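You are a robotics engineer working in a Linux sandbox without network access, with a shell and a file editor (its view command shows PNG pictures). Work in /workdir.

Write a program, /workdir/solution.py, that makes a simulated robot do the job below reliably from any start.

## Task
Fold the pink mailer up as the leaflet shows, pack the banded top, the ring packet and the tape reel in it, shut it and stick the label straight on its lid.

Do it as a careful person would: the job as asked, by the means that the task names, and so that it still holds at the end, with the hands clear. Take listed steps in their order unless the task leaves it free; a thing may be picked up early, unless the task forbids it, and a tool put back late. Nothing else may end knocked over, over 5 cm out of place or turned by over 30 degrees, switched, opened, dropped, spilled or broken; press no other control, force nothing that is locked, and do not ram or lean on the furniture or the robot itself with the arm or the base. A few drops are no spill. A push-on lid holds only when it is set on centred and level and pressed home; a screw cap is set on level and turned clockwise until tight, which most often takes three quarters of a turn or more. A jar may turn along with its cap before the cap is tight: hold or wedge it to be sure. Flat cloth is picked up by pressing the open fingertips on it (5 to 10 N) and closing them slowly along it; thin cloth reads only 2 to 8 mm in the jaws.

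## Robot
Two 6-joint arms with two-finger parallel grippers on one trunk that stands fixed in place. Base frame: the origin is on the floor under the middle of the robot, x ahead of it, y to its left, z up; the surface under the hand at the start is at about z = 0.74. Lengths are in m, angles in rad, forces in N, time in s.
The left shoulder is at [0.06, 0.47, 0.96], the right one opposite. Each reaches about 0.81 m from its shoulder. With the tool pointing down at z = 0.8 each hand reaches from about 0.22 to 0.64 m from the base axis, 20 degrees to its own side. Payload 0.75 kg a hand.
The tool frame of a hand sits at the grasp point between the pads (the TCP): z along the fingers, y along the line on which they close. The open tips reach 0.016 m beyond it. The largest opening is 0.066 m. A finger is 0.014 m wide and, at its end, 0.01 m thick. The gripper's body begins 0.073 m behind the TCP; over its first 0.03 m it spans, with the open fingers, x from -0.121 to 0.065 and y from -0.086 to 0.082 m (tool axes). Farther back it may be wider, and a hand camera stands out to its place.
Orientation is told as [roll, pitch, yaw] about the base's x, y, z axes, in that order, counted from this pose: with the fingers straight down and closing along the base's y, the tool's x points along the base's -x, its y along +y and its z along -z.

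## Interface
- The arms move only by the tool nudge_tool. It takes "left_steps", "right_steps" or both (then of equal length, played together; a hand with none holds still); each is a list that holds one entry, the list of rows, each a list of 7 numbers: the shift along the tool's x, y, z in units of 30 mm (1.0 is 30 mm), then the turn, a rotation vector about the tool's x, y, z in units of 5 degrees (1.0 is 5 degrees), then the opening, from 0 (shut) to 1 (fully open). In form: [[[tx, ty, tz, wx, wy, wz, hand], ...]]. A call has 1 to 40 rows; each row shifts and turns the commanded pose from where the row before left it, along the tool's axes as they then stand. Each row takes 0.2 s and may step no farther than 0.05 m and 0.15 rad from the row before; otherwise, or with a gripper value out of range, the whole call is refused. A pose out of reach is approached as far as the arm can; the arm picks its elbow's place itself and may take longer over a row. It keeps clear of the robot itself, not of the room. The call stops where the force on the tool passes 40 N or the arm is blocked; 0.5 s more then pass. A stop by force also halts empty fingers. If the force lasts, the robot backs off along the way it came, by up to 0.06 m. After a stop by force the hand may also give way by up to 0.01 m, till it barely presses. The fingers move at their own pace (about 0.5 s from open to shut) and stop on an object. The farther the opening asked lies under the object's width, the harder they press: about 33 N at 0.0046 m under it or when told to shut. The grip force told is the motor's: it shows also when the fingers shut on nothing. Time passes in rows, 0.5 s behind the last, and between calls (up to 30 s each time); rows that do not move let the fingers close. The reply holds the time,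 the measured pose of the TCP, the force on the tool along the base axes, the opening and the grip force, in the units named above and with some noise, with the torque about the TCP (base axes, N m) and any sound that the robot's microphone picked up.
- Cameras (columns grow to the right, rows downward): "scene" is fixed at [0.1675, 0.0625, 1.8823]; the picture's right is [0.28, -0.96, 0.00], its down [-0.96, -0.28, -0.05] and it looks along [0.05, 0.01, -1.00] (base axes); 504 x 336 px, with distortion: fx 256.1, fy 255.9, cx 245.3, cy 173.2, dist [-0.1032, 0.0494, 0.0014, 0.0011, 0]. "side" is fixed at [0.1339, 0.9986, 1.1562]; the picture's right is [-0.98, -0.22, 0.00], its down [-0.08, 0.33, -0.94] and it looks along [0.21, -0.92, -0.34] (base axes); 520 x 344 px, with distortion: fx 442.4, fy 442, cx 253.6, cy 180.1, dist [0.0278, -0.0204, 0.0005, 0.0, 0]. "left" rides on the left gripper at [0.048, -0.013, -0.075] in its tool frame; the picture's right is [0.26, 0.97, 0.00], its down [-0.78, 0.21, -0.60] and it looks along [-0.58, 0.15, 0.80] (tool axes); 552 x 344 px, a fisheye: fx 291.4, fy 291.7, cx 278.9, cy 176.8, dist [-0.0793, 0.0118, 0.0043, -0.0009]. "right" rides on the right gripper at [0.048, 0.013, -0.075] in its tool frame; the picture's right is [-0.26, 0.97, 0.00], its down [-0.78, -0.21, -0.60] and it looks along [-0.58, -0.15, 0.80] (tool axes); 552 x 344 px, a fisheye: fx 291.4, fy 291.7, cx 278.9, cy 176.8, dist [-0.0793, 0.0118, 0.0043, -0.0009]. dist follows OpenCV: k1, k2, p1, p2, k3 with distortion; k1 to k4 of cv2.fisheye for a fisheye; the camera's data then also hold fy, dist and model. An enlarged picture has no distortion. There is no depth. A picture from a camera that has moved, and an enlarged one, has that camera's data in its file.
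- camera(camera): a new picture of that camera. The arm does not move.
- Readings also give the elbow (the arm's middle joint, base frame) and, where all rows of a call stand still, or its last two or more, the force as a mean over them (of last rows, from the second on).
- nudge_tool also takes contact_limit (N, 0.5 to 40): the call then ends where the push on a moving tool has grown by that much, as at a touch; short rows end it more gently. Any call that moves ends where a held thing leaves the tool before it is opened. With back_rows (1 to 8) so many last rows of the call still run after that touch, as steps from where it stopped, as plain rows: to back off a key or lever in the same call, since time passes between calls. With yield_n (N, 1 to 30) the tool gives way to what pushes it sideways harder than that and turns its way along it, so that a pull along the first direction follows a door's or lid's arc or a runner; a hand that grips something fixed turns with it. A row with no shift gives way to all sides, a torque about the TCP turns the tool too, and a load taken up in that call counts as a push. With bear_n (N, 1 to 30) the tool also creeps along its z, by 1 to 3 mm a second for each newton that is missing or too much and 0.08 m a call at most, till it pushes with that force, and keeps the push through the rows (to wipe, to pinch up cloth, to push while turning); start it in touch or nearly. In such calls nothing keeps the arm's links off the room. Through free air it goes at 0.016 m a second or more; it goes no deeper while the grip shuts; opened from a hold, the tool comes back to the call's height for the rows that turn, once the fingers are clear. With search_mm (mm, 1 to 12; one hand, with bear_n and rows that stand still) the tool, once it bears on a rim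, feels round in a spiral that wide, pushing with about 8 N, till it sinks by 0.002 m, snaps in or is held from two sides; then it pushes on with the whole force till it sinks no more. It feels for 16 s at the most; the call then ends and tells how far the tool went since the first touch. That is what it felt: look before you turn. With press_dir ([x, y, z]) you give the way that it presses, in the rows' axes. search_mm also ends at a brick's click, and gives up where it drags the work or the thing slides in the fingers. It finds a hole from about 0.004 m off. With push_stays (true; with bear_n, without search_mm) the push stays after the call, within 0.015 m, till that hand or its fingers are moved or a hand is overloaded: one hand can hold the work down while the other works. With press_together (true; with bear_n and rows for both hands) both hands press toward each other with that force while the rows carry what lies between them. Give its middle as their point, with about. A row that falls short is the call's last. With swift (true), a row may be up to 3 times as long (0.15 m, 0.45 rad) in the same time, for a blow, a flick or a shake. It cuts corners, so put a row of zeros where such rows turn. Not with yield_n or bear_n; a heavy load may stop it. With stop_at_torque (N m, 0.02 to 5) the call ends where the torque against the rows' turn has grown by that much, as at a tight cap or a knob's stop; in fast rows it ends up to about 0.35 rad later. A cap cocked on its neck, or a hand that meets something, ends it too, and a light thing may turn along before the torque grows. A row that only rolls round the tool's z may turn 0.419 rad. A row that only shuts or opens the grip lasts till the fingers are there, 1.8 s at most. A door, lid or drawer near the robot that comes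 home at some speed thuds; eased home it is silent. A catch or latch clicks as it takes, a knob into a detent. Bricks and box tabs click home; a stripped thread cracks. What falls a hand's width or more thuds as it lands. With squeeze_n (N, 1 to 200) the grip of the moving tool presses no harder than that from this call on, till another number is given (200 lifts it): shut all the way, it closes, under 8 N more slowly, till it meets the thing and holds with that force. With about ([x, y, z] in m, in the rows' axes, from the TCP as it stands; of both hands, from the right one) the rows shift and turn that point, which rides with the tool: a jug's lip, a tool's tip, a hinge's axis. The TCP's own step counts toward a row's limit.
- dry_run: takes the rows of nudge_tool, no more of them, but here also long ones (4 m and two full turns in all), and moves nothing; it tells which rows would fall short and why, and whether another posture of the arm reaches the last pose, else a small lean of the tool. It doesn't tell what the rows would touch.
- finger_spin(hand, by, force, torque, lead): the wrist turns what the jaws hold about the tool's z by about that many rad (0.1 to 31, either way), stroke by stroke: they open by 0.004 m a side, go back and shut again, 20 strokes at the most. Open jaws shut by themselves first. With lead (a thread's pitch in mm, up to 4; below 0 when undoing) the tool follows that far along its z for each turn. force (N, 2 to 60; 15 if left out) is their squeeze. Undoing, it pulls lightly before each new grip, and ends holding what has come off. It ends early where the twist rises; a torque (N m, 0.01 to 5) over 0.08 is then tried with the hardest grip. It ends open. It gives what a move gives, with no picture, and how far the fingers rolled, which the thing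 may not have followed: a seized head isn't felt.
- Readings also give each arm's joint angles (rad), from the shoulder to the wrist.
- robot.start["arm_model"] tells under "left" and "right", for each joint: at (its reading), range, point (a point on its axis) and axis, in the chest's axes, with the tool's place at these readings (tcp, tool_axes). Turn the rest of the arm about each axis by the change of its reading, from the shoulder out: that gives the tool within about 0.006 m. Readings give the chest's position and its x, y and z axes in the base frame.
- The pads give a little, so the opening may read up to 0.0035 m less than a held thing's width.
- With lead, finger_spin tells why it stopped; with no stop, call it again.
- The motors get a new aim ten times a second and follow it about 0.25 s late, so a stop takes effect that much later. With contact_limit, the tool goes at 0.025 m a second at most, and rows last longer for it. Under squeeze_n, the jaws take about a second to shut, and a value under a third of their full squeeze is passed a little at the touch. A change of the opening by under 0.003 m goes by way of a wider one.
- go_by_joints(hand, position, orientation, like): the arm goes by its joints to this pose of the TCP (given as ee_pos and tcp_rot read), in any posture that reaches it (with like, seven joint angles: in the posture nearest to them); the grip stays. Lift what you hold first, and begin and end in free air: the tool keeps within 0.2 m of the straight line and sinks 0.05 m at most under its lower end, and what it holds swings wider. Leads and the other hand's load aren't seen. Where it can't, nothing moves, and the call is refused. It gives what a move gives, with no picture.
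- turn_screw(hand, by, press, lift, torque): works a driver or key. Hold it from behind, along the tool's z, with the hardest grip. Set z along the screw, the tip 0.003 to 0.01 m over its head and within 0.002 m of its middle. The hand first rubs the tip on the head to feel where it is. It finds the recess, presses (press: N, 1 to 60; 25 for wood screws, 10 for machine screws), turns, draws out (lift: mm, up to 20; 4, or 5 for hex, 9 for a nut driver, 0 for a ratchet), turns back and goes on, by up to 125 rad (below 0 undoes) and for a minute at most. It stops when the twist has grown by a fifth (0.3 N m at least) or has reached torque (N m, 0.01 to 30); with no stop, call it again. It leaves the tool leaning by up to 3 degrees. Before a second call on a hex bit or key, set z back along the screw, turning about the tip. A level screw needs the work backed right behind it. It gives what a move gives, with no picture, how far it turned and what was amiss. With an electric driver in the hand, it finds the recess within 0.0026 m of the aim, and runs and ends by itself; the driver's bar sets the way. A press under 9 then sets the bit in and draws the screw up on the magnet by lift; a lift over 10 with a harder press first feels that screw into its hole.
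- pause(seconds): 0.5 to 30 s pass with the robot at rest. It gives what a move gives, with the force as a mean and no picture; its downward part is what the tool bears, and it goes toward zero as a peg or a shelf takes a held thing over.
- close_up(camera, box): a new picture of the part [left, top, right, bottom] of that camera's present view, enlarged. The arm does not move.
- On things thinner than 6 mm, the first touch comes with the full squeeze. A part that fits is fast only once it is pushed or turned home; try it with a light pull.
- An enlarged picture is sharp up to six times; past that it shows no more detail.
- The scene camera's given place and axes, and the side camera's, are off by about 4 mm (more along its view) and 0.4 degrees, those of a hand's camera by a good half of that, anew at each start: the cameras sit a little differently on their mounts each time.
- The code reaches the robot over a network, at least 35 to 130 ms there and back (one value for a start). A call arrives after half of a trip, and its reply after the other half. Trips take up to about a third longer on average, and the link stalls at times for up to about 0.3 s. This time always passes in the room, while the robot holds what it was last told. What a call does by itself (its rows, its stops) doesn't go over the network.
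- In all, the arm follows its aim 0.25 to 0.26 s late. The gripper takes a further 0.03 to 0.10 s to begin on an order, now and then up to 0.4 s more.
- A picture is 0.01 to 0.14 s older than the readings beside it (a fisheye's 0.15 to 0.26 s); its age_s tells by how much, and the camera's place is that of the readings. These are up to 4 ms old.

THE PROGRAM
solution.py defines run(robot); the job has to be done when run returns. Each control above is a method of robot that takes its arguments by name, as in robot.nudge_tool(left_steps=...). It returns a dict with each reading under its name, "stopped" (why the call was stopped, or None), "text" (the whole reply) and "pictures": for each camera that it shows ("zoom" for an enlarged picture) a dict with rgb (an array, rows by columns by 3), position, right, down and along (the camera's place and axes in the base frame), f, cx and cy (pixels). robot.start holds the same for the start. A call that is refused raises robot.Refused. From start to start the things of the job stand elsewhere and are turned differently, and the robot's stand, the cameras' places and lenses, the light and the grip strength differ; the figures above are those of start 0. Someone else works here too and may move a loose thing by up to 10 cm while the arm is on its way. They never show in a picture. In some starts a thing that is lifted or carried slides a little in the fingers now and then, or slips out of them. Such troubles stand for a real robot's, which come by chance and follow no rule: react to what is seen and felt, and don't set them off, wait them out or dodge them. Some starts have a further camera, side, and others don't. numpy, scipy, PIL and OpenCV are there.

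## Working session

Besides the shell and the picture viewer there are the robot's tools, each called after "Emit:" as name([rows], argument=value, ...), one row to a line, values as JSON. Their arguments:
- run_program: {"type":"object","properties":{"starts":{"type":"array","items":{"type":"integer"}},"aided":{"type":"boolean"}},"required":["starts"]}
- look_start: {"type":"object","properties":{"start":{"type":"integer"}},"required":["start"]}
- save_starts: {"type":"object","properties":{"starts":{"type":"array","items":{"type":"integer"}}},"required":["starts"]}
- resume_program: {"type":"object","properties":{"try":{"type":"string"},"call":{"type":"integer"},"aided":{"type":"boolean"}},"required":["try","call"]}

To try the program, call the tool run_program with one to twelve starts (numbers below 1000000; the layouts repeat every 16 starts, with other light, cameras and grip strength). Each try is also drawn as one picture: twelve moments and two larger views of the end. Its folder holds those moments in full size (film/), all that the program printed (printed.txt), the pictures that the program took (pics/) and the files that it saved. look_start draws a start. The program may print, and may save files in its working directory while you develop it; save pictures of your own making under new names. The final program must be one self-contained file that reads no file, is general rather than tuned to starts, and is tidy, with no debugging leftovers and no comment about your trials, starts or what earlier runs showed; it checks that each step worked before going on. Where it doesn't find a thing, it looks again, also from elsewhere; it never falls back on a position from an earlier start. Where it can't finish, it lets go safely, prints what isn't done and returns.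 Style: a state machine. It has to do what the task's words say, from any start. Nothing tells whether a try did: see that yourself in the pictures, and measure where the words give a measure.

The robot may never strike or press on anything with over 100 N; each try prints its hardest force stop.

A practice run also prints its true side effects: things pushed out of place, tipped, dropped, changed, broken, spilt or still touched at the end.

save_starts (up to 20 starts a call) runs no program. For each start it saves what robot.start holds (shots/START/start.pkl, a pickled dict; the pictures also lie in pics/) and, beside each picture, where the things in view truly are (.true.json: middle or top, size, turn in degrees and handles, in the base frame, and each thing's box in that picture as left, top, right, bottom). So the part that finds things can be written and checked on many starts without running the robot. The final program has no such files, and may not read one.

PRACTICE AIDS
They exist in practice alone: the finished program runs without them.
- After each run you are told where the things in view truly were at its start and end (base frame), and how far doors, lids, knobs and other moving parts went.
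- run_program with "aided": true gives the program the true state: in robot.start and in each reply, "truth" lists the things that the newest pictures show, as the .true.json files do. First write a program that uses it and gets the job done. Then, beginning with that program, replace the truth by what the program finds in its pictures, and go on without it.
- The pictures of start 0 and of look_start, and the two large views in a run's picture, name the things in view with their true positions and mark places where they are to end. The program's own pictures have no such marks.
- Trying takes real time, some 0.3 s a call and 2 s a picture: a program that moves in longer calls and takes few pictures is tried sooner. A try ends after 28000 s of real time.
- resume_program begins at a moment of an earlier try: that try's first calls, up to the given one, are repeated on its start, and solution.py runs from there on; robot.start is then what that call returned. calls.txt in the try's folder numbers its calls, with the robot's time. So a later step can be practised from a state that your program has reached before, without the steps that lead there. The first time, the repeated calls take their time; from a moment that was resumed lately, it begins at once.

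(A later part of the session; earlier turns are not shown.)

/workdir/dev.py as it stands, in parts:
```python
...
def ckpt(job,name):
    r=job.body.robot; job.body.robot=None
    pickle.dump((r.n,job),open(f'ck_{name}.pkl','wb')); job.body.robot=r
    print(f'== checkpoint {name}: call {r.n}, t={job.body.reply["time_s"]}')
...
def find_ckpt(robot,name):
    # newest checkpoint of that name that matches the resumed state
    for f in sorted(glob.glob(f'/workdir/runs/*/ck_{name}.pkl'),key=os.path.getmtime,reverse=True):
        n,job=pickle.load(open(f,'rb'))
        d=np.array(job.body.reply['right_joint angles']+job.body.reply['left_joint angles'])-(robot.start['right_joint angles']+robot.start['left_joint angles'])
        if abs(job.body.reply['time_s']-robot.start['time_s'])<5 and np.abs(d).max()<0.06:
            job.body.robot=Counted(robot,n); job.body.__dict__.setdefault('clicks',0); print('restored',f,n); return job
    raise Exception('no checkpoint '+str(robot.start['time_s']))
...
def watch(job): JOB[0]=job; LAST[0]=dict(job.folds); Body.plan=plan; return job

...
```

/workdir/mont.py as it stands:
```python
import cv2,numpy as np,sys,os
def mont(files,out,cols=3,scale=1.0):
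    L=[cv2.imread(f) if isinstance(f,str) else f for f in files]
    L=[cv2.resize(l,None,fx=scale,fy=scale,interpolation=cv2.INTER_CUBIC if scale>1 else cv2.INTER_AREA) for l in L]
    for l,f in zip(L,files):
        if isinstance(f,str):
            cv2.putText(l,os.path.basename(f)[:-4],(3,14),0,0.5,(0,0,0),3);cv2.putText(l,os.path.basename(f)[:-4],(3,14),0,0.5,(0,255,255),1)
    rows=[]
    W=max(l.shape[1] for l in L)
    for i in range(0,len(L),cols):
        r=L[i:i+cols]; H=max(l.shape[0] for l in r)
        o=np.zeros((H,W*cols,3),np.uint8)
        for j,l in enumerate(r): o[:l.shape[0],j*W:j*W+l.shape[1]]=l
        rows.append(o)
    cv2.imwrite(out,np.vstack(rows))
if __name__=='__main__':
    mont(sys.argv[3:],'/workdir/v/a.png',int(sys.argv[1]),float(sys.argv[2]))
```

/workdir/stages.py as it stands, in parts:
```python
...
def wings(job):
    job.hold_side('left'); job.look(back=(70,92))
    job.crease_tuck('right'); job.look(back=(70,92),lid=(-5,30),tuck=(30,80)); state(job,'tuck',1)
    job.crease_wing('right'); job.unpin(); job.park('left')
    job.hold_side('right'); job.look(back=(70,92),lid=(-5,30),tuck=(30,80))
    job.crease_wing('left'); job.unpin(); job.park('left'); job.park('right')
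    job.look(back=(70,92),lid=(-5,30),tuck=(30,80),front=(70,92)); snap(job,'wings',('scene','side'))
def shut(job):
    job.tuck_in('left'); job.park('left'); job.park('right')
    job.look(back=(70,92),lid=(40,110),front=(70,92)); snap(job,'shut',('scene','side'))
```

```bash
cd /workdir; cat stages.py dev.py r.py sh.py
```

```text
from dev import *
def lifted(job):
    job.lift_walls()
def back(job):
    job.pin_flap(); job.look(back=(0,55))
    job.crease_back(150)
    job.unpin(); job.park('left'); job.park('right')
    job.look(back=(0,100),front=(0,45))
def walls(job):
    job.push_back(0.415); job.look()
    job.pin_flap(); job.look(front=(0,45))
    job.crease_front(150); job.park('right')
    job.look(back=(60,100),front=(0,100))
def ears(job):
    for wall in ('back','front'): job.fold_ear('right',wall)
    job.spread_ears('right')
    job.park('right'); job.unpin(); job.park('left')
    job.fold_ears('left'); job.park('left')
    job.look(back=(50,95),front=(50,95)); state(job,'ears',1)
    job.erect('left','back'); job.erect('left','front'); job.park('left')
    job.look(back=(50,95),front=(50,95)); state(job,'erect',1)
def raised(job):
    job.raise_side('left'); job.park('left')
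    job.look(back=(50,95),front=(50,95)); state(job,'raised',1)
def left(job):
    assert job.roll_side('left')
    job.unpin(); job.park('right')
    job.look(back=(50,95),front=(50,95)); state(job,'left',1)
    job.carry('left',Place(0.355,0.05,0))
    job.hold_side('left')
    job.look(back=(50,95),front=(50,95))
def raised2(job):
    job.raise_side('right')
def right(job):
    assert job.roll_side('right')
    job.unpin(); job.park('left'); job.park('right')
    job.look(back=(50,95),front=(50,95))
    snap(job,'end',('side','scene'))
def play(robot,first,*names,quiet=0):
    job=watch(find_ckpt(robot,first) if isinstance(first,str) else first)
    if first in ('back','walls','ears'):
        keep=dict(job.folds); job.look(back=(0,100)); assert job.folds['back']>60,'replay diverged'
    for i,n in enumerate(names):
        J.snap=snap if i>=quiet else (lambda *a,**k:None)
        job.nocheck=i<quiet
        globals()[n](job); ckpt(job,n)
    return job
def packed(job):
    for n in GOODS:
        print(n,job.pack(n))
    job.park('left'); job.look(back=(50,95),front=(50,95)); snap(job,'packed',('scene',))
def wings(job):
    job.hold_side('left'); job.look(back=(70,92))
    job.crease_tuck('right'); job.look(back=(70,92),lid=(-5,30),tuck=(30,80)); state(job,'tuck',1)
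    job.crease_wing('right'); job.unpin(); job.park('left')
    job.hold_side('right'); job.look(back=(70,92),lid=(-5,30),tuck=(30,80))
    job.crease_wing('left'); job.unpin(); job.park('left'); job.park('right')
    job.look(back=(70,92),lid=(-5,30),tuck=(30,80),front=(70,92)); snap(job,'wings',('scene','side'))
def shut(job):
    job.tuck_in('left'); job.park('left'); job.park('right')
    job.look(back=(70,92),lid=(40,110),front=(70,92)); snap(job,'shut',('scene','side'))
# development harness: loads src/*.py into one module, checkpoints, snapshots
import sys,types,glob,pickle,os,json
def load():
    m=types.ModuleType('job'); sys.modules['job']=m
    for f in sorted(glob.glob('/workdir/src/*.py')): exec(compile(open(f).read(),f,'exec'),m.__dict__)
    return m
J=load(); globals().update({k:v for k,v in J.__dict__.items() if not k.startswith('__')})
np.set_printoptions(precision=3,suppress=True,linewidth=200)
class Counted:
    def __init__(s,robot,n=0): s._r=robot; s.n=n; s.start=robot.start; s.Refused=robot.Refused; s.truth={}
    def __getattr__(s,k):
        f=getattr(s._r,k)
        def g(**a):
            s.n+=1
            r=f(**a)
            for t in r.get('truth',[]): s.truth[t['name']]=dict(t,n=s.n)
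            for l in r['text'].split('\n'):
                if 'heard' in l or 'fell short' in l or 'falls short' in l: print('  [%d] %s'%(s.n,l[:200]))
            if 'left_force' in r:
                with open('log.txt','a') as o: o.write('%d %s t=%.1f '%(s.n,k,r['time_s'])+' '.join('%s p%s F%s w%.1f'%(h[0],np.round(np.array(r[h+'_ee_pos'])*1000).astype(int),np.round(r[h+'_force']).astype(int),r[h+'_width']*1000) for h in HANDS)+'\n')
            if r['stopped']: print('  [%d] STOP'%s.n,r['stopped'])
            return r
        return g
def ckpt(job,name):
    r=job.body.robot; job.body.robot=None
    pickle.dump((r.n,job),open(f'ck_{name}.pkl','wb')); job.body.robot=r
    print(f'== checkpoint {name}: call {r.n}, t={job.body.reply["time_s"]}')
def restore(robot,path):
    n,job=pickle.load(open(path,'rb')); job.body.robot=Counted(robot,n); return job
def find_ckpt(robot,name):
    # newest checkpoint of that name that matches the resumed state
    for f in sorted(glob.glob(f'/workdir/runs/*/ck_{name}.pkl'),key=os.path.getmtime,reverse=True):
        n,job=pickle.load(open(f,'rb'))
        d=np.array(job.body.reply['right_joint angles']+job.body.reply['left_joint angles'])-(robot.start['right_joint angles']+robot.start['left_joint angles'])
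        if abs(job.body.reply['time_s']-robot.start['time_s'])<5 and np.abs(d).max()<0.06:
            job.body.robot=Counted(robot,n); job.body.__dict__.setdefault('clicks',0); print('restored',f,n); return job
    raise Exception('no checkpoint '+str(robot.start['time_s']))
SN=[0]
def snap(job,tag,cams=('side',),centre=(0,20,70),half=150,truth=True):
    b=job.body; SN[0]+=1
    cams=[c for c in cams if c!='side' or getattr(job,'has_side',True)]
    for c in cams:
        if c=='side':
            if not hasattr(b,'side_view'): b.side_view=b.picture('side')
            v=b.side_view; P=job.place.at(centre); q=v.project(P); h=half*MM*v.data['f']/np.linalg.norm(P-v.t)
            v=b.picture('side',[max(0,q[0]-1.5*h),max(0,q[1]-h),min(519,q[0]+1.5*h),min(343,q[1]+h)])
        elif c=='scene': v=b.from_above(job.place.at(np.array(centre)+np.array([[1,1,0],[-1,1,0],[1,-1,0],[-1,-1,0]])*half*0.8))
        else: v=b.picture(c)
        cv2.imwrite(f's{SN[0]:02d}_{tag}_{c}.png',v.rgb[:,:,::-1]); 
        vv=View.__new__(View); vv.__dict__={k:x for k,x in v.__dict__.items() if k not in('light','pink','evidence')}
        pickle.dump((vv,job.place.x,{h:(a.q,a.width) for h,a in job.arms.items()},dict(b.robot.truth),b.robot.n),open(f's{SN[0]:02d}_{tag}_{c}.pkl','wb'))
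    state(job,f'{SN[0]:02d} {tag}',len(cams) if truth else 0)
def state(job,tag,k=0):
    b=job.body; T=b.robot.truth; s=''
    if k:
        for n,t in sorted(T.items()):
            if t['n']>b.robot.n-k and 'now' in t and abs(t['now'])>2.5: s+=' %s=%d'%(''.join(w[0] for w in n.split()[2:]).upper(),round(t['now']))
        f=true_folds(T)
        for h in HANDS:
            if f.get(h+' inner',0)+f.get(h+' top',0)>130:
                R,t=panel_frames(f)[h+' inner']; e=R@vec(SIGN[h]*237.1,0,CARD/2)+t; s+=' %stab u%.1f w%.1f'%(h[0],abs(e[0]),e[2])
        m=T.get('pink mailer')
        if m and m['n']>b.robot.n-k: s+=' | box %s yaw %.1f tilt %s'%(np.round(job.place.local(m['centre'])).astype(int),m['yaw']+90-np.degrees(job.place.x[2]),m['tilt'])
    print(f'[{b.robot.n}] {tag}:',' '.join('%s%s e%s F%s w%.0f'%(h[0].upper(),np.round(job.place.local(a.pose()[0])).astype(int),np.round(b.error(h)@job.place.R/MM).astype(int),np.round(a.load@job.place.R).astype(int),a.width/MM) for h,a in job.arms.items() if a.pose()[0][2]<1.0 and not(job.anchor and job.anchor[0]==h)).replace('  ',' ').replace('  ',' '),s)

def tip(job,h,tag=''):
    a=job.arms[h]; print('   ',tag,h[0].upper(),np.round(job.place.local(a.pose()[0]),1),'dq',np.round((a.q-a.aim)*1000).astype(int),'F',np.round(a.load@job.place.R).astype(int))

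import clear
JOB=[None]; LAST=[{}]
_plan=Body.plan
def plan(self,ways):
    steps=_plan(self,ways); job=JOB[0]
    if job is not None and job.place is not None and not getattr(job,'nocheck',0):
        n=max(map(len,steps.values())); res={}; f0,f1=LAST[0],dict(job.folds)
        for i in sorted(set(np.linspace(0,n-1,min(n,6)).astype(int))):
            t=(i+1)/n; f={k:f0.get(k,0)*(1-t)+f1.get(k,0)*t for k in {*f0,*f1}}
            clear.check(job,{h:steps[h][i][:2] if h in steps else (a.q,a.grip) for h,a in self.arms.items()},f,res)
        LAST[0]=f1; r=clear.report(res,6)
        if r: print('  [%d] near: %s'%(self.robot.n+1,r))
    return steps
def watch(job): JOB[0]=job; LAST[0]=dict(job.folds); Body.plan=plan; return job

def short(n): return n.replace('pink mailer ','').replace(' wall top',' top').replace(' wall','').replace('tuck flap','tuck').replace('lid wing','wing')
def true_folds(T): return {short(n):t['now'] for n,t in T.items() if 'now' in t}
def reload_view(f):
    vv,px,Q,T,n=pickle.load(open(f,'rb')); v=View(dict(vv.data,rgb=vv.rgb)); v.R,v.t=vv.R,vv.t; v.camera=vv.camera
    return v,Place(*px),T
def overlay(v,place,folds,scale=1):
    im=cv2.resize(v.rgb[:,:,::-1].copy(),None,fx=scale,fy=scale,interpolation=cv2.INTER_CUBIC)
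    for q in v.project(rim_points(place,folds,v.t)):
        if abs(q).max()<3000: cv2.circle(im,tuple(np.round((q+0.5)*scale-0.5).astype(int).tolist()),1 if scale>1 else 0,(0,255,0),-1)
    return im

J.snap=snap
def run_view(job,path):
    d=json.load(open(path[:-4]+'.json')); v=View(dict(d,rgb=cv2.imread(path)[:,:,::-1].copy())); v.camera='scene'; job.body.correct(v); return v

# ---- offline rehearsal: the arms follow their aims exactly, nothing is seen
class Mock:
    n=0; truth={}
def rehearse(path,place=None):
    n,job=pickle.load(open(path,'rb')); b=job.body; b.robot=Mock()
    job.nocheck=0
    if place is not None: job.place=place
    def call(name,**a):
        b.robot.n+=1; b.clicks=b.robot.n
        if name=='go_by_joints': b.arms[a['hand']].reading=np.delete(a['like'],2)
        if name=='nudge_tool':
            for h,arm in b.arms.items():
                if h+'_steps' in a:
                    arm.reading=arm.aim-arm.offset; arm.width=max(arm.grip*0.066+np.linalg.norm(arm.force)*0.0002,0.002)
                    m=np.minimum(arm.aim-arm.LOW,arm.HIGH-arm.aim); d=np.linalg.norm(arm.chain(arm.aim)[2][3]-arm.shoulder)
                    if m.min()<0.15 or d>0.58 or abs(arm.aim[4])<0.2: print('  [%d] %s q'%(b.robot.n,h),np.round(arm.aim,2),'reach %.3f'%d)
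        return dict(stopped=None,text='click')
    b.call=call; job.look=lambda **k:None
    J.snap=lambda job,tag,*a,**k:state(job,tag)
    for a in b.arms.values(): a.learn=lambda:None
    return watch(job)
from stages import *
import stages
for pl in (Place(0.36,0.05,0),Place(0.36,0,0),Place(0.36,0.1,0)):
    job=rehearse('runs/067_start5/ck_right.pkl',pl); stages.snap=J.snap=stages.state=lambda *a,**k:print(a[1])
    job.folds["lid"]=0; job.nocheck=pl.x[1]!=0.05; wings(job); shut(job)
# montage of the snapshots of the newest run:  sh.py cols scale [pattern] [run]
import sys,glob,os
from mont import mont
D=sys.argv[4] if len(sys.argv)>4 else max(glob.glob('/workdir/runs/*'),key=os.path.getmtime)
pat=sys.argv[3] if len(sys.argv)>3 else 's*'
F=sorted(sum([glob.glob(f'{D}/{p}.png') for p in pat.split(',')],[])); print(D,len(F))
if not F: F=[D+"/film.png"]
mont(F,'/workdir/v/a.png',int(sys.argv[1]),float(sys.argv[2]))
```

```bash
cd /workdir; sed -n 1,330p src/c_job.py
```

```text
# ---------------------------------------------------------------- the job

FLIPPED = vec(0.5, 0.8, 1.6, -1.6, -0.9, 1.5)


def other(hand):
    return "left" if hand == "right" else "right"


class Job:
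    def __init__(self, robot):
        self.body = Body(robot)
        self.arms = self.body.arms
        self.place = None
        self.anchor = None
        self.folds = {}

    # -- poses in the mailer's frame, written for the right hand; the left hand's are their mirror images

    def way(self, hand, p=None, R=None, force=None, place=None, **rest):
        place = place or self.place
        mirror = np.diag([SIGN[hand], 1.0, 1.0])
        return Way(None if p is None else place.at(mirror @ p),
                   None if R is None else place.R @ mirror @ R @ np.diag([1.0, SIGN[hand], 1.0]),
                   force=None if force is None else place.R @ mirror @ force, **rest)

    def tip(self, hand):
        return self.place.local(self.arms[hand].pose()[0]) * [SIGN[hand], 1, 1]

    def go(self, hand, *ways, free=False, **options):
        self.body.move({hand: [self.way(hand, **w) for w in ways]}, free, **options)

    def fly(self, hand, p, R, like=None):
        way = self.way(hand, p, R)
        self.body.jump(hand, way.p, way.R, like)

    def park(self, hand):
        self.body.jump(hand, vec(0.30, -0.42 * SIGN[hand], 1.03), DOWN)

    # -- finding and calibrating

    def limber(self):
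        """Move both hands up, down, out and in through free air, to learn their joints' friction."""
        def pose(hand, x, y, z):
            return [Way(vec(x, -y * SIGN[hand], z), DOWN, speed=0.1)]

        for point in ((0.36, 0.26, 0.93), (0.36, 0.26, 0.96), (0.40, 0.21, 0.96), (0.40, 0.21, 0.92), (0.36, 0.26, 0.94),
                      (0.39, 0.22, 0.92), (0.39, 0.22, 0.96), (0.35, 0.27, 0.96), (0.35, 0.27, 0.92), (0.30, 0.42, 1.03)):
            self.body.move({hand: pose(hand, *point) for hand in HANDS}, free=True)

    def survey(self):
        body = self.body
        for hand in HANDS:
            self.park(hand)
        self.limber()
        rough = find_blank(body.picture("scene"))
        if rough is None:
            raise Trouble("the flat mailer was not found")
        above = body.from_above(rough.at(blank_outline()[0]))
        self.place = fit_blank(above, rough)
        views = []
        square = Place(self.place.x[0], self.place.x[1], 0)
        for hand in HANDS:
            for k, (u, v, w, azimuth, tilt, spin) in enumerate((
                    (80, -10, 150, -60, 20, 30), (40, 60, 110, -80, 35, 0), (90, 40, 100, 20, 30, 80),
                    (110, 0, 140, -30, 10, -30), (70, -20, 90, -70, 30, -70), (30, 30, 130, -30, 35, -20))):
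                way = self.way(hand, vec(u, v, w), tool(azimuth, tilt, spin), place=square, speed=0.12)
                try:
                    if k == 0:
                        body.jump(hand, way.p, way.R)
                    body.move({hand: [way, Way(rows=2)]}, free=True)
                except Trouble as e:
                    print(hand, k, e)
                    continue
                view = body.picture(hand)
                weight = locate_camera(view, self.place)
                if weight is not None:
                    views.append((view, weight))
            self.park(hand)
        self.place, rms = calibrate(body, self.place, views)
        print("calibrated", len(views), round(rms, 2), self.place.x, [np.round(a.lag[:, 1:3].ravel() * 1000, 1) for a in self.arms.values()])
        P, N = blank_outline()
        P, N = self.place.at(P), N @ self.place.R.T
        for reach in (14, 6, 3):
            seen, edge, normal = above.match_outline(P, N, reach)
            fit = least_squares(lambda x: np.r_[((above.project(P[seen], turn(x[:3]) @ above.told[0], above.told[1] + x[3:]) - edge) * normal).sum(1), x / 0.005],
                                body.scene_error, loss="soft_l1", f_scale=0.5, x_scale=0.01)
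            body.scene_error = fit.x
            body.correct(above)
        body.scene.camera = "scene"
        body.correct(body.scene)

    # -- holding the card down

    def pin(self, hand, p, R, grip, force):
        """Stand the fingertips on the flat card."""
        self.fly(hand, p + [0, 0, 90], R)
        self.go(hand, dict(p=p + [0, 0, 10], R=R, grip=grip), free=True)
        self.body.settle(hand)
        self.go(hand, dict(p=p, speed=0.02), dict(force=vec(0, 0, -force)))
        self.anchor = (hand, self.place, *self.arms[hand].pose())

    def follow(self):
        """The card has gone where the hand that pins it has."""
        hand, place, p0, R0 = self.anchor
        p1, R1 = self.arms[hand].pose()
        yaw = turn_of(R1 @ R0.T)[2]
        self.place = Place(*(p1 + rot_z(yaw) @ (place.origin - p0))[:2], place.x[2] + yaw)

    def carried(self, goal):
        """The pose of the pinning hand that has the card at `goal`."""
        _, place, p0, R0 = self.anchor
        return goal.at(place.local(p0)), goal.R @ place.R.T @ R0

    def slide(self, x, y):
        """Drag the mailer there with the hand that pins it."""
        hand, goal = self.anchor[0], Place(x, y, self.place.x[2])
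        pull = 3 * unit(goal.origin - self.place.origin)
        self.body.move({hand: [Way(force=pull - 10 * EZ), Way(*self.carried(goal), speed=0.05), Way(force=-10 * EZ)]})
        self.follow()

    def square_up(self, goal):
        """Drag the mailer to a place, with the shut fingers of each hand on its side flaps."""
        for _ in range(6):
            miss = goal.x - self.place.x
            print("  square", np.round(miss * [1000, 1000, 57.3], 1))
            if np.abs(miss / [0.008, 0.012, 0.05]).max() < 1:
                return
            start, end = self.place, Place(*goal.x[:2], self.place.x[2] + np.clip(miss[2], -0.36, 0.36))
            stance = Place(np.clip(start.x[0], 0.29, 0.35), start.x[1], 0)

            def stand(height, place=start, **rest):
                ways = {h: self.way(h, vec(95, 0, height), tool(0, 15, 90), place=stance, **rest) for h in HANDS}
                return {h: Way(place.at(start.local(w.p)), place.R @ start.R.T @ w.R, 0, w.force, w.speed)
                        for h, w in ways.items()}

            def both(*steps, free=False):
                self.body.move({h: [s[h] for s in steps] for h in HANDS}, free)

            for hand, way in stand(90).items():
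                if np.linalg.norm(turn_of(way.R.T @ self.arms[hand].pose()[1])) > 0.5:
                    self.body.jump(hand, way.p, way.R)
            both(stand(90, speed=0.15), stand(12), free=True)
            both(stand(4, speed=0.03), stand(4, force=-6 * EZ))
            try:
                both(*[stand(4, Place(*x), speed=0.05) for x in np.linspace(start.x, end.x, 4)[1:]])
            except Stopped:
                end = start
            both(stand(4, end, force=0 * EZ), stand(40, end))
            self.place = end
            self.look()
        raise Trouble("the mailer could not be squared up")

    def unpin(self):
        hand = self.anchor[0]
        self.follow()
        self.body.move({hand: [Way(*self.carried(self.place), force=np.zeros(3))]})
        self.go(hand, dict(p=self.tip(hand) + [0, 0, 25], speed=0.04), dict(p=self.tip(hand) + [0, 0, 90]), free=True)
        self.anchor = None

    def look(self, **spans):
        """Find the mailer's place from above, and the folds that are named, each within its span of angles."""
        spans = {name.replace("_", " "): span for name, span in spans.items()}
        view = self.body.from_above(np.r_[rim_points(self.place, self.folds, self.body.scene.t),
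                                          self.place.at(blank_outline()[0])])
        place, folds = self.place, dict(self.folds)
        for reaches in ((20, 10, 5), (6, 4, 3)):
            for name, (low, high) in spans.items():
                folds[name] = scan_fold([view], place, folds, name, np.arange(low, high + 1, 3))
            place, folds, doubt, n = fit_mailer([view], place, folds, list(spans), reaches)
        print("  look", np.round((place.x - self.place.x) * [1000, 1000, 57.3], 1), n,
              {k: "%.1f+-%.1f" % (folds[k], doubt[k]) for k in spans})
        self.place, self.folds = place, folds
        if self.anchor:
            self.anchor = (self.anchor[0], place, *self.arms[self.anchor[0]].pose())

    def point(self, panel, uv, folds=None):
        """Where a point of a panel is, for the right hand's side, with these folds."""
        R, t = panel_frames(self.folds if folds is None else folds)[panel]
        return R @ vec(*uv, CARD / 2) + t

    def catch_flap(self, hand, v=-22, grip=0.8):
        """Lay the outer finger's pad against the end of a flat side flap and bend it up by friction, so that it stays
        off the table. The other hand pins the card."""
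        arm, edge, R, push = self.arms[hand], (232.8, v), pad_tool(0, 8), -7 * EX
        start = vec(*edge, -1) - pad_corner(R, grip, EX)

        def raised(a):
            shift = self.point("right inner", edge, {"right top": a}) - self.point("right inner", edge, {})
            return dict(p=start + shift, speed=0.06,
                        force=panel_frames({"right top": a})["right inner"][0] @ push * np.interp(a, [20, 45], [1, 0.5]))

        for _ in range(5):
            self.go(hand, dict(p=start + [8, 0, 10], R=R, grip=grip), free=True)
            self.body.settle(hand)
            unloaded = arm.width
            self.go(hand, dict(p=start + 8 * EX, speed=0.02), dict(force=-2 * EZ),
                    dict(p=start - 2 * EX, force=push - 2 * EZ, rows=3), dict(p=start + [-2, 0, 7], force=push, rows=10),
                    raised(12))
            print("  edge", round((self.tip(hand) - raised(12)["p"])[0], 1), round((arm.width - unloaded) / MM, 1))
            if (self.tip(hand) - raised(12)["p"])[0] > -6 and arm.width - unloaded > 0.5 * MM:
                self.go(hand, *[raised(a) for a in np.linspace(18, 48, 5)],
                        dict(p=raised(48)["p"] + [26, 0, 0], force=0 * EZ), dict(p=start + [14, 0, 25]), free=True)
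                return True
            self.go(hand, dict(p=start + [12, 0, 28], force=0 * EZ))
        return False

    def take_flap(self, hand, v=-22, grip=0.8):
        """Swing up the end of a side flap that stands off the table, and shut the fingers on it."""
        def raised(a, away=0):
            R = pad_tool(0, np.interp(a, [16, 62], [12, 28]))
            edge = self.point("right inner", (232.8 + away, v), {"right top": a})
            return dict(p=edge - 33 * grip * R[:, 1] * np.sign(R[0, 1]) + 15 * R[:, 2], R=R, grip=grip, speed=0.06,
                        force=vec(-cosd(a), 0, -sind(a)) * np.interp(a, [30, 55], [4, 0]) * (away == 0))

        self.go(hand, dict(raised(16, 10), p=raised(16)["p"] + [10, 0, 0]), free=True)
        self.go(hand, dict(raised(16), rows=3), *[raised(a) for a in np.linspace(16, 62, 7)[1:]])
        self.go(hand, dict(p=self.point("right inner", (215, v), {"right top": 62}), grip=0.12, rows=5), dict(grip=0), dict(rows=2))
        return self.arms[hand].width > 1.2 * MM

    # -- the back and front walls

    def pin_flap(self, hand="left"):
        self.pin(hand, vec(142, 0, 6), tool(0, 33), 1, 14)

    def pinch_flap(self, hand):
        """Raise the end of a side flap and take it between the fingers. The other hand pins the card."""
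        for _ in range(3):
            self.look()
            self.fly(hand, vec(215, -22, 90), pad_tool(0, 8))
            if self.folds.pop(hand + " top", 0) < 10:
                self.catch_flap(hand)
            if self.take_flap(hand):
                self.folds[hand + " top"] = 62
                return
            self.go(hand, dict(grip=0.8), dict(p=self.tip(hand) + [30, 0, 50]))
            self.park(hand)
        raise Trouble("the %s side flap could not be lifted" % hand)

    def fork(self, a, crease="back"):
        """The right hand's pose with the lid between its open fingers, when the back wall stands at this angle, or
        when the whole blank is raised by this angle about the front crease."""
        R, grip = tool(0, 60, np.interp(a, [10, 146], [80, -35])), np.interp(a, [100, 101], [1, 0.5])
        p = against(R, {"back": a}, ["lid"], (60, np.interp(a, [30, 100], [171, 151])), -1, grip)
        if crease == "front":
            p = p + 98 * vec(0, cosd(a) - 1, sind(a))
        return dict(p=np.maximum(p, [-np.inf, -np.inf, 41]), R=R, grip=grip)

    def enter_fork(self, a):
        entry = self.fork(a)
        self.fly("right", vec(200, 100, 200), entry["R"], vec(0.5, 0.8, 1.6, -1.6, -0.9, 2.2))
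        self.go("right", dict(entry, p=entry["p"] + [95, 0, 30]), dict(entry, p=entry["p"] + [90, 0, 0]),
                dict(entry, speed=0.05), free=True)

    def swing_fork(self, start, end, crease="back"):
        angles = np.linspace(start, end, int(abs(end - start) / 9) + 2)[1:]
        self.go("right", *[self.fork(a, crease) for a in angles], free=True)

    def leave_fork(self, a):
        leave = self.fork(a)
        self.go("right", dict(p=leave["p"] - 110 * leave["R"][:, 2]), free=True)

    def lift_walls(self):
        """Tip the blank up by its left flap, get a finger under the lid, and break the creases of both long walls."""
        self.park("left")
        self.pin("right", vec(0, -15, 6), tool(0, 33), 0, 14)
        self.pinch_flap("left")
        snap(self, "pinched")
        self.unpin()
        self.tip_blank()

    def tip_blank(self):
        p, R = self.tip("left"), pad_tool(0, 28)
        pitch, pivot = turn(np.radians(10) * EX), vec(0, -121, 0)
        self.go("left", dict(p=pitch @ (p - pivot) + pivot + 2 * EZ, R=pitch @ R, speed=0.04))
        self.place = Place(self.place.x[0] + 0.03, *self.place.x[1:])
        self.go("left", dict(p=pitch @ (p - pivot) + pivot + 2 * EZ, R=pitch @ R, speed=0.04))
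        self.enter_fork(0)
        snap(self, "forked")
        self.go("left", dict(p=p + 15 * EZ, R=R, speed=0.04), dict(grip=0.6), dict(p=p + 15 * EZ - 70 * R[:, 2]))
        self.folds["left top"] = 15
        self.pin("left", vec(20, -75, 6), tool(0, 22, -90), 0, 14)
        snap(self, "pinned")
        self.swing_fork(6, 58, "front")
        snap(self, "front")
        self.swing_fork(58, 10, "front")
        self.unpin()
        snap(self, "free")
        self.folds["front"] = 20
        self.pin("left", vec(0, -28, 6), tool(0, 33), 0, 14)
        self.folds["back"] = 78
        self.swing_fork(15, 78)
        snap(self, "78")
        self.folds["back"] = 30
        self.swing_fork(78, 20)
        self.leave_fork(20)
        self.slide(0.37, self.place.x[1])
        self.unpin()

    def crease_back(self, angle):
        """Fold the back wall over to this angle."""
        rest = self.folds["back"]
        self.enter_fork(rest - 10)
        self.folds["back"] = angle
        self.swing_fork(rest - 10, angle)
        snap(self, "over")
        self.body.call("pause", seconds=20)
        self.folds["back"] = 80
        self.swing_fork(angle, 68)
        self.leave_fork(68)

    def push_back(self, x):
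        """Push the mailer away to x and square, with both fingertips of a hand at the foot of its back wall."""
        hand, R = "left" if self.place.x[1] > 0 else "right", tool(-90, 40)
        self.fly(hand, vec(0, -20, 120), R)
        self.go(hand, dict(p=vec(0, 28, 16), R=R, grip=1), free=True)
        self.place = Place(x, self.place.x[1], 0)
        self.go(hand, dict(p=vec(0, 44, 16), R=R, speed=0.04), dict(p=vec(0, -20, 120)), free=True)
        self.park(hand)

    def crease_front(self, angle):
        """Push the front wall over to this angle."""
        def push(a):
            R = pad_tool(-90, np.interp(a, [50, 110], [10, 32]), 8, 90)
            if a < 65:
                p = self.point("front", (30, -121.3), {"front": a}) - pad_corner(R, 0.5, -EY)
                p = p + R[:, 2] * np.interp(a, [12, 22], [10, 17])
            else:
```

```bash
cd /workdir; sed -n 330,620p src/c_job.py; cat clear.py
```

```text
            else:
                p = against(R, {"front": a}, ["front"], (25, -104), 1, 0.5)
            along = vec(0, cosd(a), -sind(a))
            return dict(p=p, R=R, grip=0.5, speed=0.06, force=along * np.interp(a, [25, 55], [4, 0]))

        rest = self.folds["front"]
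        entry = dict(push(rest), force=0 * EZ)
        self.fly("right", entry["p"] + [0, -8, 80], entry["R"])
        self.go("right", dict(entry, p=entry["p"] + [0, -8, 30]), dict(entry, p=entry["p"] + [0, -8, 0]), free=True)
        self.go("right", dict(push(rest), rows=3), *[push(a) for a in np.linspace(rest, 70, 7)[1:]])
        snap(self, "70")
        self.folds["front"] = angle
        self.go("right", *[push(a) for a in np.linspace(70, angle, 9)[1:]], free=True)
        snap(self, "over")
        self.body.call("pause", seconds=20)
        self.folds["front"] = 80
        leave = push(68)
        self.go("right", *[push(a) for a in np.linspace(angle, 68, 7)[1:]], dict(p=leave["p"] - 50 * leave["R"][:, 2]),
                dict(p=vec(190, -100, 150)), free=True)

    # -- the ears and the side walls

    def fold_ear(self, hand, wall, angle=116):
        """Push an ear in with the shut fingers, low down, so that its wall stays as it stands."""
        ear = wall + " ear"

        def push(a):
            R = tool(np.interp(a, [0, 80], [10, -20]) if wall == "back" else -20, 50, 10)
            uv = (113, 62 if wall == "back" else -62)
            return dict(p=against(R, {**self.folds, "right " + ear: a}, ["right " + ear], uv), R=R, grip=0, speed=0.06)

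        entry, last = push(0), push(angle)
        aside = entry["p"] + [0, 12 if wall == "back" else -12, 0]
        if self.tip(hand)[2] > 150:
            self.fly(hand, aside + [60, 0, 70], entry["R"])
        self.go(hand, dict(entry, p=aside + [35, 0, 35], speed=0.1), dict(entry, p=aside), free=True)
        self.folds[hand + " " + ear] = angle
        self.go(hand, *[push(a) for a in np.linspace(0, angle, 9)], dict(rows=5), free=True)
        snap(self, "ear")
        self.folds[hand + " " + ear] = 60
        self.go(hand, push(60), dict(p=push(60)["p"] + [45, 0, 25]), free=True)

    def spread_ears(self, hand):
        """Push in between two folded ears and spread the fingers, so that the ears stay in by themselves."""
        R = tool(-12, 52)
        self.go(hand, dict(p=vec(150, -10, 70), R=R, grip=0.62), dict(p=vec(122, 0, 22)), free=True)
        self.folds.update({hand + " front ear": 147, hand + " back ear": 147})
        self.go(hand, dict(p=vec(52, 0, 18), speed=0.05), dict(grip=0.82, rows=4), dict(rows=8))
        snap(self, "spread")
        self.folds.update({hand + " front ear": 84, hand + " back ear": 84})
        self.go(hand, dict(grip=0.55), dict(p=vec(115, 0, 24), speed=0.05), dict(p=vec(170, -20, 100)), free=True)

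    def fold_ears(self, hand):
        self.pin_flap(other(hand))
        self.look(back=(60, 100), front=(60, 100))
        for wall in ("back", "front"):
            self.fold_ear(hand, wall)
        self.spread_ears(hand)

    def erect(self, hand, wall):
        """Push a long wall in from outside until it is upright."""
        R, panel, uv = (tool(-10, 30), "front", (35, -110)) if wall == "front" else (tool(20, 60), "right wing", (86, 138))
        away = EY if wall == "back" else -EY

        def touch(a):
            return against(R, {wall: a}, [panel], uv)

        rest = self.folds[wall]
        aside = vec(20, 0, 50) if wall == "front" else vec(85, 10, 20)
        self.fly(hand, touch(rest) + 12 * away + aside + [40, 0, 60], R)
        self.go(hand, dict(p=touch(rest) + 12 * away + aside, R=R, grip=0), dict(p=touch(rest) + 12 * away), free=True)
        self.folds[wall] = 95
        self.go(hand, dict(p=touch(95), speed=0.04), dict(rows=3))
        snap(self, "erect")
        self.folds[wall] = 86
        self.go(hand, dict(p=touch(86) + 14 * away, speed=0.04), dict(p=touch(86) + 14 * away + aside),
                dict(p=touch(86) + 14 * away + aside + [40, 0, 60], speed=0.12), free=True)

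    def raise_side(self, hand):
        """Take a side flap by its end and stand it upright, which leaves it standing half way."""
        def held(outer, top):
            folds = {"right outer": outer, "right top": top / 2, "right inner": top / 2}
            return dict(p=self.point("right inner", (215, -22), folds), R=pad_tool(0, 90 - outer - top), speed=0.06)

        self.pinch_flap(hand)
        self.folds.update({hand + " outer": 88, hand + " top": 8, hand + " inner": 8, hand + " front ear": 88, hand + " back ear": 88})
        self.go(hand, *[held(*x) for x in np.linspace((10, 52), (88, 4), 8)[1:]], dict(rows=5))
        snap(self, "upright")
        self.folds.update({hand + " outer": 45})
        self.go(hand, *[held(*x) for x in np.linspace((88, 4), (48, 22), 4)[1:]], dict(grip=0.5))
        self.go(hand, dict(p=self.tip(hand) + [25, 0, 45]), free=True)

    def die(self, u, w, lean, grip, spin=0, **rest):
        """The hand over a side wall, with the end of its outer pad at u and w; `spin` turns it about the inner pad."""
        R = pad_tool(0, lean, -4, 90)
        inner = vec(u, -16, w) - 66 * grip * R[:, 1] * np.sign(R[0, 1])
        R = R @ rot_z(np.radians(spin))
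        return dict(p=inner + 33 * grip * R[:, 1] * np.sign(R[0, 1]), R=R, grip=grip, **{"speed": 0.05, **rest})

    def fly_die(self, hand, *pose):
        way = self.die(*pose)
        self.fly(hand, way["p"], way["R"], vec(1, 0.5, 1.5, 0, 1, -2.5))

    def roll_side(self, hand):
        """Push a side flap up and roll its inner wall over with one finger, while the other backs its outer wall,
        then press the two together and slide the tab into its slot. Tells whether it clicked."""
        die = self.die
        self.fly_die(hand, 280, 190, 33, 1, 55)
        self.go(hand, die(265, 120, 33, 1, 55, speed=0.1), die(255, 56, 33, 1, 55, speed=0.1), free=True)
        self.folds.update({hand + " outer": 90, hand + " top": 65, hand + " inner": 65})
        self.go(hand, die(135, 54, 33, 1, 28), die(92, 42, 25, 0.9, 10), die(85, 36, 0, 0.7), die(85, 20, 0, 0.58), free=True)
        snap(self, "deep")
        self.folds.update({hand + " top": 82, hand + " inner": 98})
        clicks = self.body.clicks
        for _ in range(3):
            self.go(hand, die(85, 22, 0, 0.35, rows=3), die(84.5, 25, 0, 0.14, rows=3), dict(grip=0), dict(rows=2),
                    squeeze_n=200)
            self.go(hand, dict(rows=3), die(82, 20, 0, 0, force=-15 * EZ, rows=6), dict(rows=3), squeeze_n=6)
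            snap(self, "shut")
            self.go(hand, dict(force=0 * EZ), die(85, 22, 0, 0.35), squeeze_n=200)
            if self.body.clicks > clicks:
                break
        self.go(hand, dict(grip=0.5), die(96, 100, 0, 0.5, speed=0.08), free=True)
        return self.body.clicks > clicks

    def hold_side(self, hand):
        """Press on top of a rolled side wall with both fingertips."""
        self.pin(hand, vec(75, -10, 80), tool(0, 30), 0.8, 14)

    def carry(self, hand, goal):
        """Take the mailer by a rolled side wall and slide it to a place."""
        self.fly_die(hand, 96, 170, 0, 0.5)
        self.go(hand, self.die(96, 100, 0, 0.5, speed=0.1), self.die(96, 45, 0, 0.5), free=True)
        self.go(hand, dict(grip=0), dict(rows=2))
        path = [Place(*x) for x in np.linspace(self.place.x, goal.x, 5)[1:]]
        self.place = goal
        self.go(hand, *[self.die(80, 46, 0, 0, place=place) for place in path], dict(grip=0.5), dict(rows=2),
                self.die(96, 100, 0, 0.5), free=True)

    # -- packing

    def search(self, name):
        """Look over the table for one of the goods."""
        self.body.jump("left", vec(0.16, 0.62, 1.05), rot_z(0.9) @ DOWN)
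        for low, high in (((0.19, self.place.x[1] + 0.09), (0.62, 0.72)), ((0.19, -0.45), (0.62, 0.3))):
            view = self.body.from_above(np.array([(x, y, TABLE) for x, y in (low, high, (low[0], high[1]), (high[0], low[1]))]), 0)
            spot = find_good(view, name, low, high, TABLE + 0.014)
            if spot is not None:
                return spot
        return None

    def grasp_turn(self, name, spot, posture):
        """The turn of the left hand over a thing that keeps it clear of the room and is nearest to a posture."""
        arm, p = self.arms["left"], vec(*spot[:2], TABLE + 0.004)
        room = np.r_[BASE_EDGE, rim_points(self.place, self.folds, self.body.scene.t)]
        options = []
        for yaw in spot[2] + np.radians(np.arange(0, 360, 15 if name == "tape reel" else 180)):
            R = rot_z(yaw) @ DOWN
            q = arm.solve(p, R, posture)
            if q is not None and abs(q[5]) < 2.85:
                options.append((abs(q[5] - posture[5]) + max(0, 25 - body_clearance(p, R, room)) / 3, yaw, q))
        if not options:
            raise Trouble("the %s is out of reach" % name)
        return min(options, key=lambda option: option[0])[1:]

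    def pick(self, name, spot, posture):
        """Look at a thing from above with the hand's camera, feel for what it lies on, and lift it."""
        body, arm, width = self.body, self.arms["left"], GOODS[name][1] * MM
        yaw, q = self.grasp_turn(name, spot, posture)
        R, grip = rot_z(yaw) @ DOWN, min(1, (width + 0.013) / 0.066)
        tilted = R @ rot_y(np.radians(20))
        body.jump("left", vec(*spot[:2], 0.94) - tilted @ vec(0.048, 0, -0.091), tilted, q)
        view = body.picture("left")
        seen = find_good(view, name, spot[:2] - 0.09, spot[:2] + 0.09, TABLE + 0.02, MM)
        print("  seen", name, spot, seen, round(find_good.score, 2))
        if seen is None or np.linalg.norm(seen[:2] - spot[:2]) > 0.02:
            return False
        if name != "tape reel":
            R = rot_z(yaw + wrap(seen[2] - yaw, np.pi)) @ DOWN
        fingers = [seen[:2] + side * (33 * grip + 4) * MM * R[:2, 1] for side in (1, -1)]
        p = vec(*seen[:2], TABLE + 0.003 + BOARD * any(on_board(view, finger) for finger in fingers))
        body.move({"left": [Way(p + 0.07 * EZ, R, grip), Way(p + 0.028 * EZ, speed=0.05)]}, free=True)
        body.settle("left")
        body.move({"left": [Way(p, speed=0.04)]})
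        print("  floor", p[2], arm.pose()[0][2])
        if body.error("left")[2] < 0.008:
            body.move({"left": [Way(grip=0, rows=4), Way(rows=2)]}, squeeze_n=200)
        held = arm.grip == 0 and abs(arm.width - width) < 0.008
        print("  width", arm.width)
        body.move({"left": [Way(grip=0 if held else grip), Way(vec(*p[:2], 0.885))]}, holding=held)
        return held and abs(arm.width - width) < 0.008

    def pack(self, name):
        """Pick one of the goods up and lay it in the mailer, on top of those before it."""
        p, R, near = {"banded top": (vec(0, 9, 42), pad_tool(-90, 20, 0, 90), vec(1, 0.5, 1.5, 0, 1, 0)),
                      "ring packet": (vec(0, 6, 25), pad_tool(0, 0, -12, 90), vec(1, 0.5, 1.5, 0, 1, -2.5)),
                      "tape reel": (vec(0, 6, 41), pad_tool(0, 0, -12, 90), vec(1, 0.5, 1.5, 0, 1, -2.5))}[name]
        arm, release, over = self.arms["left"], self.way("left", p, R), p - (125 - p[2]) * R[:, 2]
        posture = arm.solve(release.p, release.R, near)
        spot = self.search(name)
        if spot is None or not self.pick(name, spot, posture):
            return False
        self.go("left", dict(p=vec(200, -40, 145), R=R, speed=0.1), dict(p=over), holding=True)
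        self.body.settle("left")
        self.go("left", dict(p=p, speed=0.05), holding=True)
        snap(self, "in", ("side", "left"))
        self.go("left", dict(grip=(arm.width + 0.009) / 0.066, rows=3), dict(rows=2), dict(p=over, speed=0.06),
                dict(p=vec(200, -40, 145), speed=0.12), free=True)
        return True

    # -- shutting the lid

    def both(self, *ways, free=False, **options):
        self.body.move({hand: [self.way(hand, **w) for w in ways] for hand in HANDS}, free, **options)

    def beside(self, panel, u, v, d, rise, folds, **rest):
        """The hand coming from the side, `rise` degrees off level, closing across a panel, `d` mm before its point (u, v)."""
        R, t = panel_frames(folds)[panel]
        return dict(p=R @ vec(u, v, CARD / 2 + d) + t, R=R @ turn(-np.pi / 2 * EX) @ tool(0, 90 - rise), **rest)

    def at_lid(self, u, s, d, back, lid, grip, **rest):
        return self.beside("lid", u, 122.2 + s, d, 30, {"back": back, "lid": lid}, grip=grip, **{"speed": 0.05, **rest})

    def crease_tuck(self, hand):
        """Take the tuck flap from the side and roll it over."""
        back = self.folds["back"]

        def at(lid, tuck, u=54, **rest):
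            return self.beside("tuck", u, 255, 0, -8, {"back": back, "lid": lid, "tuck": tuck}, **{"speed": 0.06, **rest})

        self.fly(hand, at(0, 0, 170)["p"] + 20 * EZ, at(0, 0)["R"], FLIPPED)
        self.go(hand, at(0, 0, 150, grip=0.6), at(0, 0, 90), free=True)
        self.body.settle(hand)
        self.go(hand, at(0, 0), dict(grip=0.12, rows=3), dict(grip=0), dict(rows=2), squeeze_n=12)
        snap(self, "tuck", centre=(0, 20, 120))
        self.folds.update(lid=24, tuck=102)
        self.go(hand, *[at(24 * t ** 0.7, 102 * t) for t in np.linspace(0, 1, 9)[1:]])
        snap(self, "rolled", centre=(0, 20, 120))
        self.folds.update(lid=8, tuck=54)
        self.go(hand, at(16, 78), at(8, 54), dict(grip=0.5, rows=3), at(8, 54, 175), free=True, squeeze_n=200)

    def crease_wing(self, hand):
        """Sweep a wing in with the front finger till the rear one is behind the lid, and pinch it flat."""
        def at(u, s, d, grip=0.55, **rest):
            return self.at_lid(u, s, d, self.folds["back"], self.folds.get("lid", 0), grip, **rest)

        self.fly(hand, at(190, 90, -38)["p"], at(190, 90, -38)["R"], FLIPPED)
        self.go(hand, at(190, 90, -38), at(116, 52, -38), free=True)
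        self.body.settle(hand)
        self.folds[hand + " wing"] = 112
        self.go(hand, at(116, 52, -28), at(110, 53, -7), at(97, 55, 7), at(79, 57, 12), at(60, 56, 10), at(54, 56, 8, 0.35),
                at(54, 56, 2, 0.12, rows=3), dict(grip=0), dict(rows=12), squeeze_n=200)
        snap(self, "wing")
        self.folds[hand + " wing"] = 95
        self.go(hand, at(56, 56, 10), at(115, 62, 10), at(190, 100, 10, speed=0.1), free=True)

    def tuck_in(self, hand):
        """Push the tuck flap down and in with the front finger, while the other hand backs the box, and press the lid home."""
        stop, R, back = other(hand), tool(25, 60), self.folds["back"]
        behind = against(R, self.folds, ["back"], (55, 112)) + EY
        self.fly(stop, behind + [90, 30, 70], R)
        self.go(stop, dict(p=behind + [50, 20, 25], R=R, grip=0), dict(p=behind + [0, 8, 0]), free=True)
        self.body.settle(stop)
        self.go(stop, dict(p=behind, speed=0.02))
        R = pad_tool(-90, 3, 25, 90)

        def push(lid, tuck, away=0):
            folds = {"back": back, "lid": lid, "tuck": tuck}
            axes, shift = panel_frames(folds)["tuck"]
            pad = axes @ vec(-48, 250, -away) + shift
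            return dict(p=pad - pad_corner(R, 1, -EY) + 7 * R[:, 0] * 0, R=R, grip=1, speed=0.04)

        level = 90 - back
        lid, tuck = self.folds["lid"], self.folds["tuck"]
        self.fly(hand, push(lid, tuck)["p"] + [30, 0, 50], R)
        self.go(hand, push(lid, tuck, 12), free=True)
        self.body.settle(hand)
        self.folds.update(lid=level + 45, tuck=103)
        self.go(hand, push(lid, tuck), *[push(level + a, b) for a, b in ((15, 70), (22, 80), (30, 89), (38, 97), (45, 103))])
        snap(self, "entry")
        self.folds.update(lid=level + 68, tuck=98)
        self.go(hand, *[push(level + a, b) for a, b in ((52, 104), (60, 102), (68, 98))])
        snap(self, "in")
        self.folds.update(lid=level + 90, tuck=85)
        self.go(hand, dict(p=vec(-45, -28, 88), speed=0.03), dict(p=vec(-45, -36, 79), speed=0.03), dict(force=-5 * EZ), dict(rows=5))
        snap(self, "pressed")
        self.go(hand, dict(force=0 * EZ), dict(p=vec(-20, -36, 150)), dict(p=vec(120, -36, 170), speed=0.12), free=True)
        self.go(stop, dict(p=behind + [0, 10, 0]), dict(p=behind + [90, 30, 70]), free=True)
# dev only: clearance of planned moves against panels, table, plate and the other hand
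import numpy as np, cv2, sys
J=sys.modules['job']
def box(x,y,z,s=12):
    g=[np.linspace(a,b,max(2,int(abs(b-a)/s)+2)) for a,b in (x,y,z)]
    P=np.stack(np.meshgrid(*g),-1).reshape(-1,3)
    on=sum((P[:,i]==g[i][0])|(P[:,i]==g[i][-1]) for i in range(3))>0
    return P[on]
FIX={'rail':box((-30,30),(-84,84),(-117,-89)),'cam':box((35,66),(-30,30),(-115,-88)),'brk':box((-121,-35),(-25,25),(-160,-113)),'wrist':box((-32,32),(-32,32),(-245,-115))}
def parts(arm,q,grip):
    p,R,pts,_=arm.chain(q); g=grip*33; F=[]
    for z in np.arange(28,89,6):
        w=min(28,7+21*z/66); t=min(26,max(10,0.45*z))
        F+=[(x,s*(g+y),-z) for x in(-w,0,w) for s in(-1,1) for y in ((0,) if x else (0,t))]
    out={k:v*1e-3@R.T+p for k,v in dict(FIX,fing=np.array(F)).items()}
    d=J.unit(pts[2]-pts[3]); a=J.unit(np.cross(d,[0,0,1.])); b=np.cross(d,a)
    out['fore']=np.array([pts[3]+d*s+0.03*(a*np.cos(k)+b*np.sin(k)) for s in np.arange(0,0.3,0.02) for k in np.arange(0,6.28,0.785)])
    return out
def seg_dist(P,poly):
    A=np.array(poly,float); B=np.roll(A,-1,0); D=B-A
    t=np.clip(((P[:,None]-A)*D).sum(2)/((D*D).sum(1)+1e-9),0,1); d=np.linalg.norm(P[:,None]-A-t[...,None]*D,axis=2).min(1)
    c=((A[:,1]>P[:,None,1])!=(B[:,1]>P[:,None,1]))&(P[:,None,0]<D[:,0]*(P[:,None,1]-A[:,1])/(D[:,1]+1e-12)+A[:,0])
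    return np.where(c.sum(1)%2,0,d)
def check(job,Q,folds,res):
    S={h:parts(job.arms[h],*Q[h]) for h in Q}
    def note(k,d): res[k]=min(res.get(k,1e9),d)
    fr=J.panel_frames(folds)
    for h,ps in S.items():
        for k,P in ps.items():
            note((h[0],k,'table'),(P[:,2].min()-0.74)*1e3)
            note((h[0],k,'plate'),np.maximum(P[:,0]-0.18,P[:,2]-0.833).min()*1e3)
            L=job.place.local(P)
            if np.abs(L).max(1).min()>300: continue
            for n,(R,t) in fr.items():
                X=(L-t)@R; near=np.abs(X[:,2]-1.35)<20
                if near.any(): note((h[0],k,n),np.hypot(seg_dist(X[near,:2],J.PANELS[n][3]),X[near,2]-1.35).min()-1.35)
    from scipy.spatial import cKDTree
    for k,P in S['left'].items():
        T=cKDTree(P)
        for k2,P2 in S['right'].items(): note(('l',k,'R'+k2),T.query(P2,distance_upper_bound=0.1)[0].min()*1e3-18)
def report(res,limit=8):
    return ' '.join('%s:%s-%s=%.0f'%(*k,d) for k,d in sorted(res.items(),key=lambda x:x[1]) if d<limit)
```

```bash
cd /workdir; sed -i 's/return self.beside("tuck", u, 255, 0, -8,/return self.beside("tuck", u, 255, 0, 4,/; s/def at(lid, tuck, u=54, \*\*rest)/def at(lid, tuck, u=55, **rest)/' src/c_job.py; python3 r.py; cat solution.py
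```

```text
tuck
  [7] near: l:fing-left wing=-1 l:brk-tuck=6
rolled
  [8] near: l:fing-left wing=-1
tuck
  [11] near: r:fing-right wing=-1 r:fing-lid=1
wing
  [17] near: r:fing-right wing=4
  [18] near: r:fing-right wing=5
  [20] near: r:fing-right wing=5
  [21] near: l:fing-left wing=-1 l:fing-lid=1 r:fing-right wing=5
wing
  [22] near: r:fing-right wing=5
  [23] near: r:fing-right wing=5
  [24] near: r:fing-right wing=5
wings
entry
in
pressed
shut
tuck
rolled
tuck
wing
wing
wings
  [31] left q [ 0.88  0.84  0.65  0.25  1.29 -0.73] reach 0.591
entry
in
pressed
shut
tuck
rolled
tuck
wing
wing
wings
  [28] right q [ 0.65  1.14  0.84  1.14  1.2  -1.84] reach 0.575
  [29] right q [ 0.66  1.11  0.9   1.16  1.18 -1.87] reach 0.569
entry
in
pressed
shut
import sys; sys.path.insert(0,'/workdir')
from stages import *
def see(job,tag):
    b=job.body; b.call('close_up',camera='side',box=[200,100,400,300]) if 0 else snap(job,tag)
def run(robot):
    job=watch(find_ckpt(robot,'packed')); job.nocheck=1
    for hand,u,wait in (('right',58,0),('left',50,20)):
        job.hold_side(other(hand)); job.look(back=(70,92))
        job.sweep_wing(hand)
        back=job.folds['back']; at=lambda u,s,d,g,**k: job.at_lid(u,s,d,back,0,g,**k)
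        job.go(hand,at(u,58,9,0.35),at(u,58,4,0.12,rows=3),dict(grip=0),dict(rows=3),squeeze_n=200)
        snap(job,'pinch')
        if wait: job.body.call('pause',seconds=wait); snap(job,'pinch2')
        job.go(hand,at(u,58,10,0.55),at(115,62,10,0.55),at(190,100,10,0.55,speed=0.1),free=True)
        snap(job,'free'); job.body.call('pause',seconds=20); snap(job,'free2')
        job.folds[hand+' wing']=85
        job.unpin(); job.park(hand); job.park(other(hand))
    snap(job,'end',('scene',)); ckpt(job,'creased')
```

```bash
cd /workdir; cat > solution.py <<'E'
import sys; sys.path.insert(0,'/workdir')
from stages import *
def run(robot):
    job=watch(find_ckpt(robot,'packed')); job.nocheck=1
    wings(job); ckpt(job,'wings'); shut(job); ckpt(job,'shut')
E
```

```text
(no output)
```

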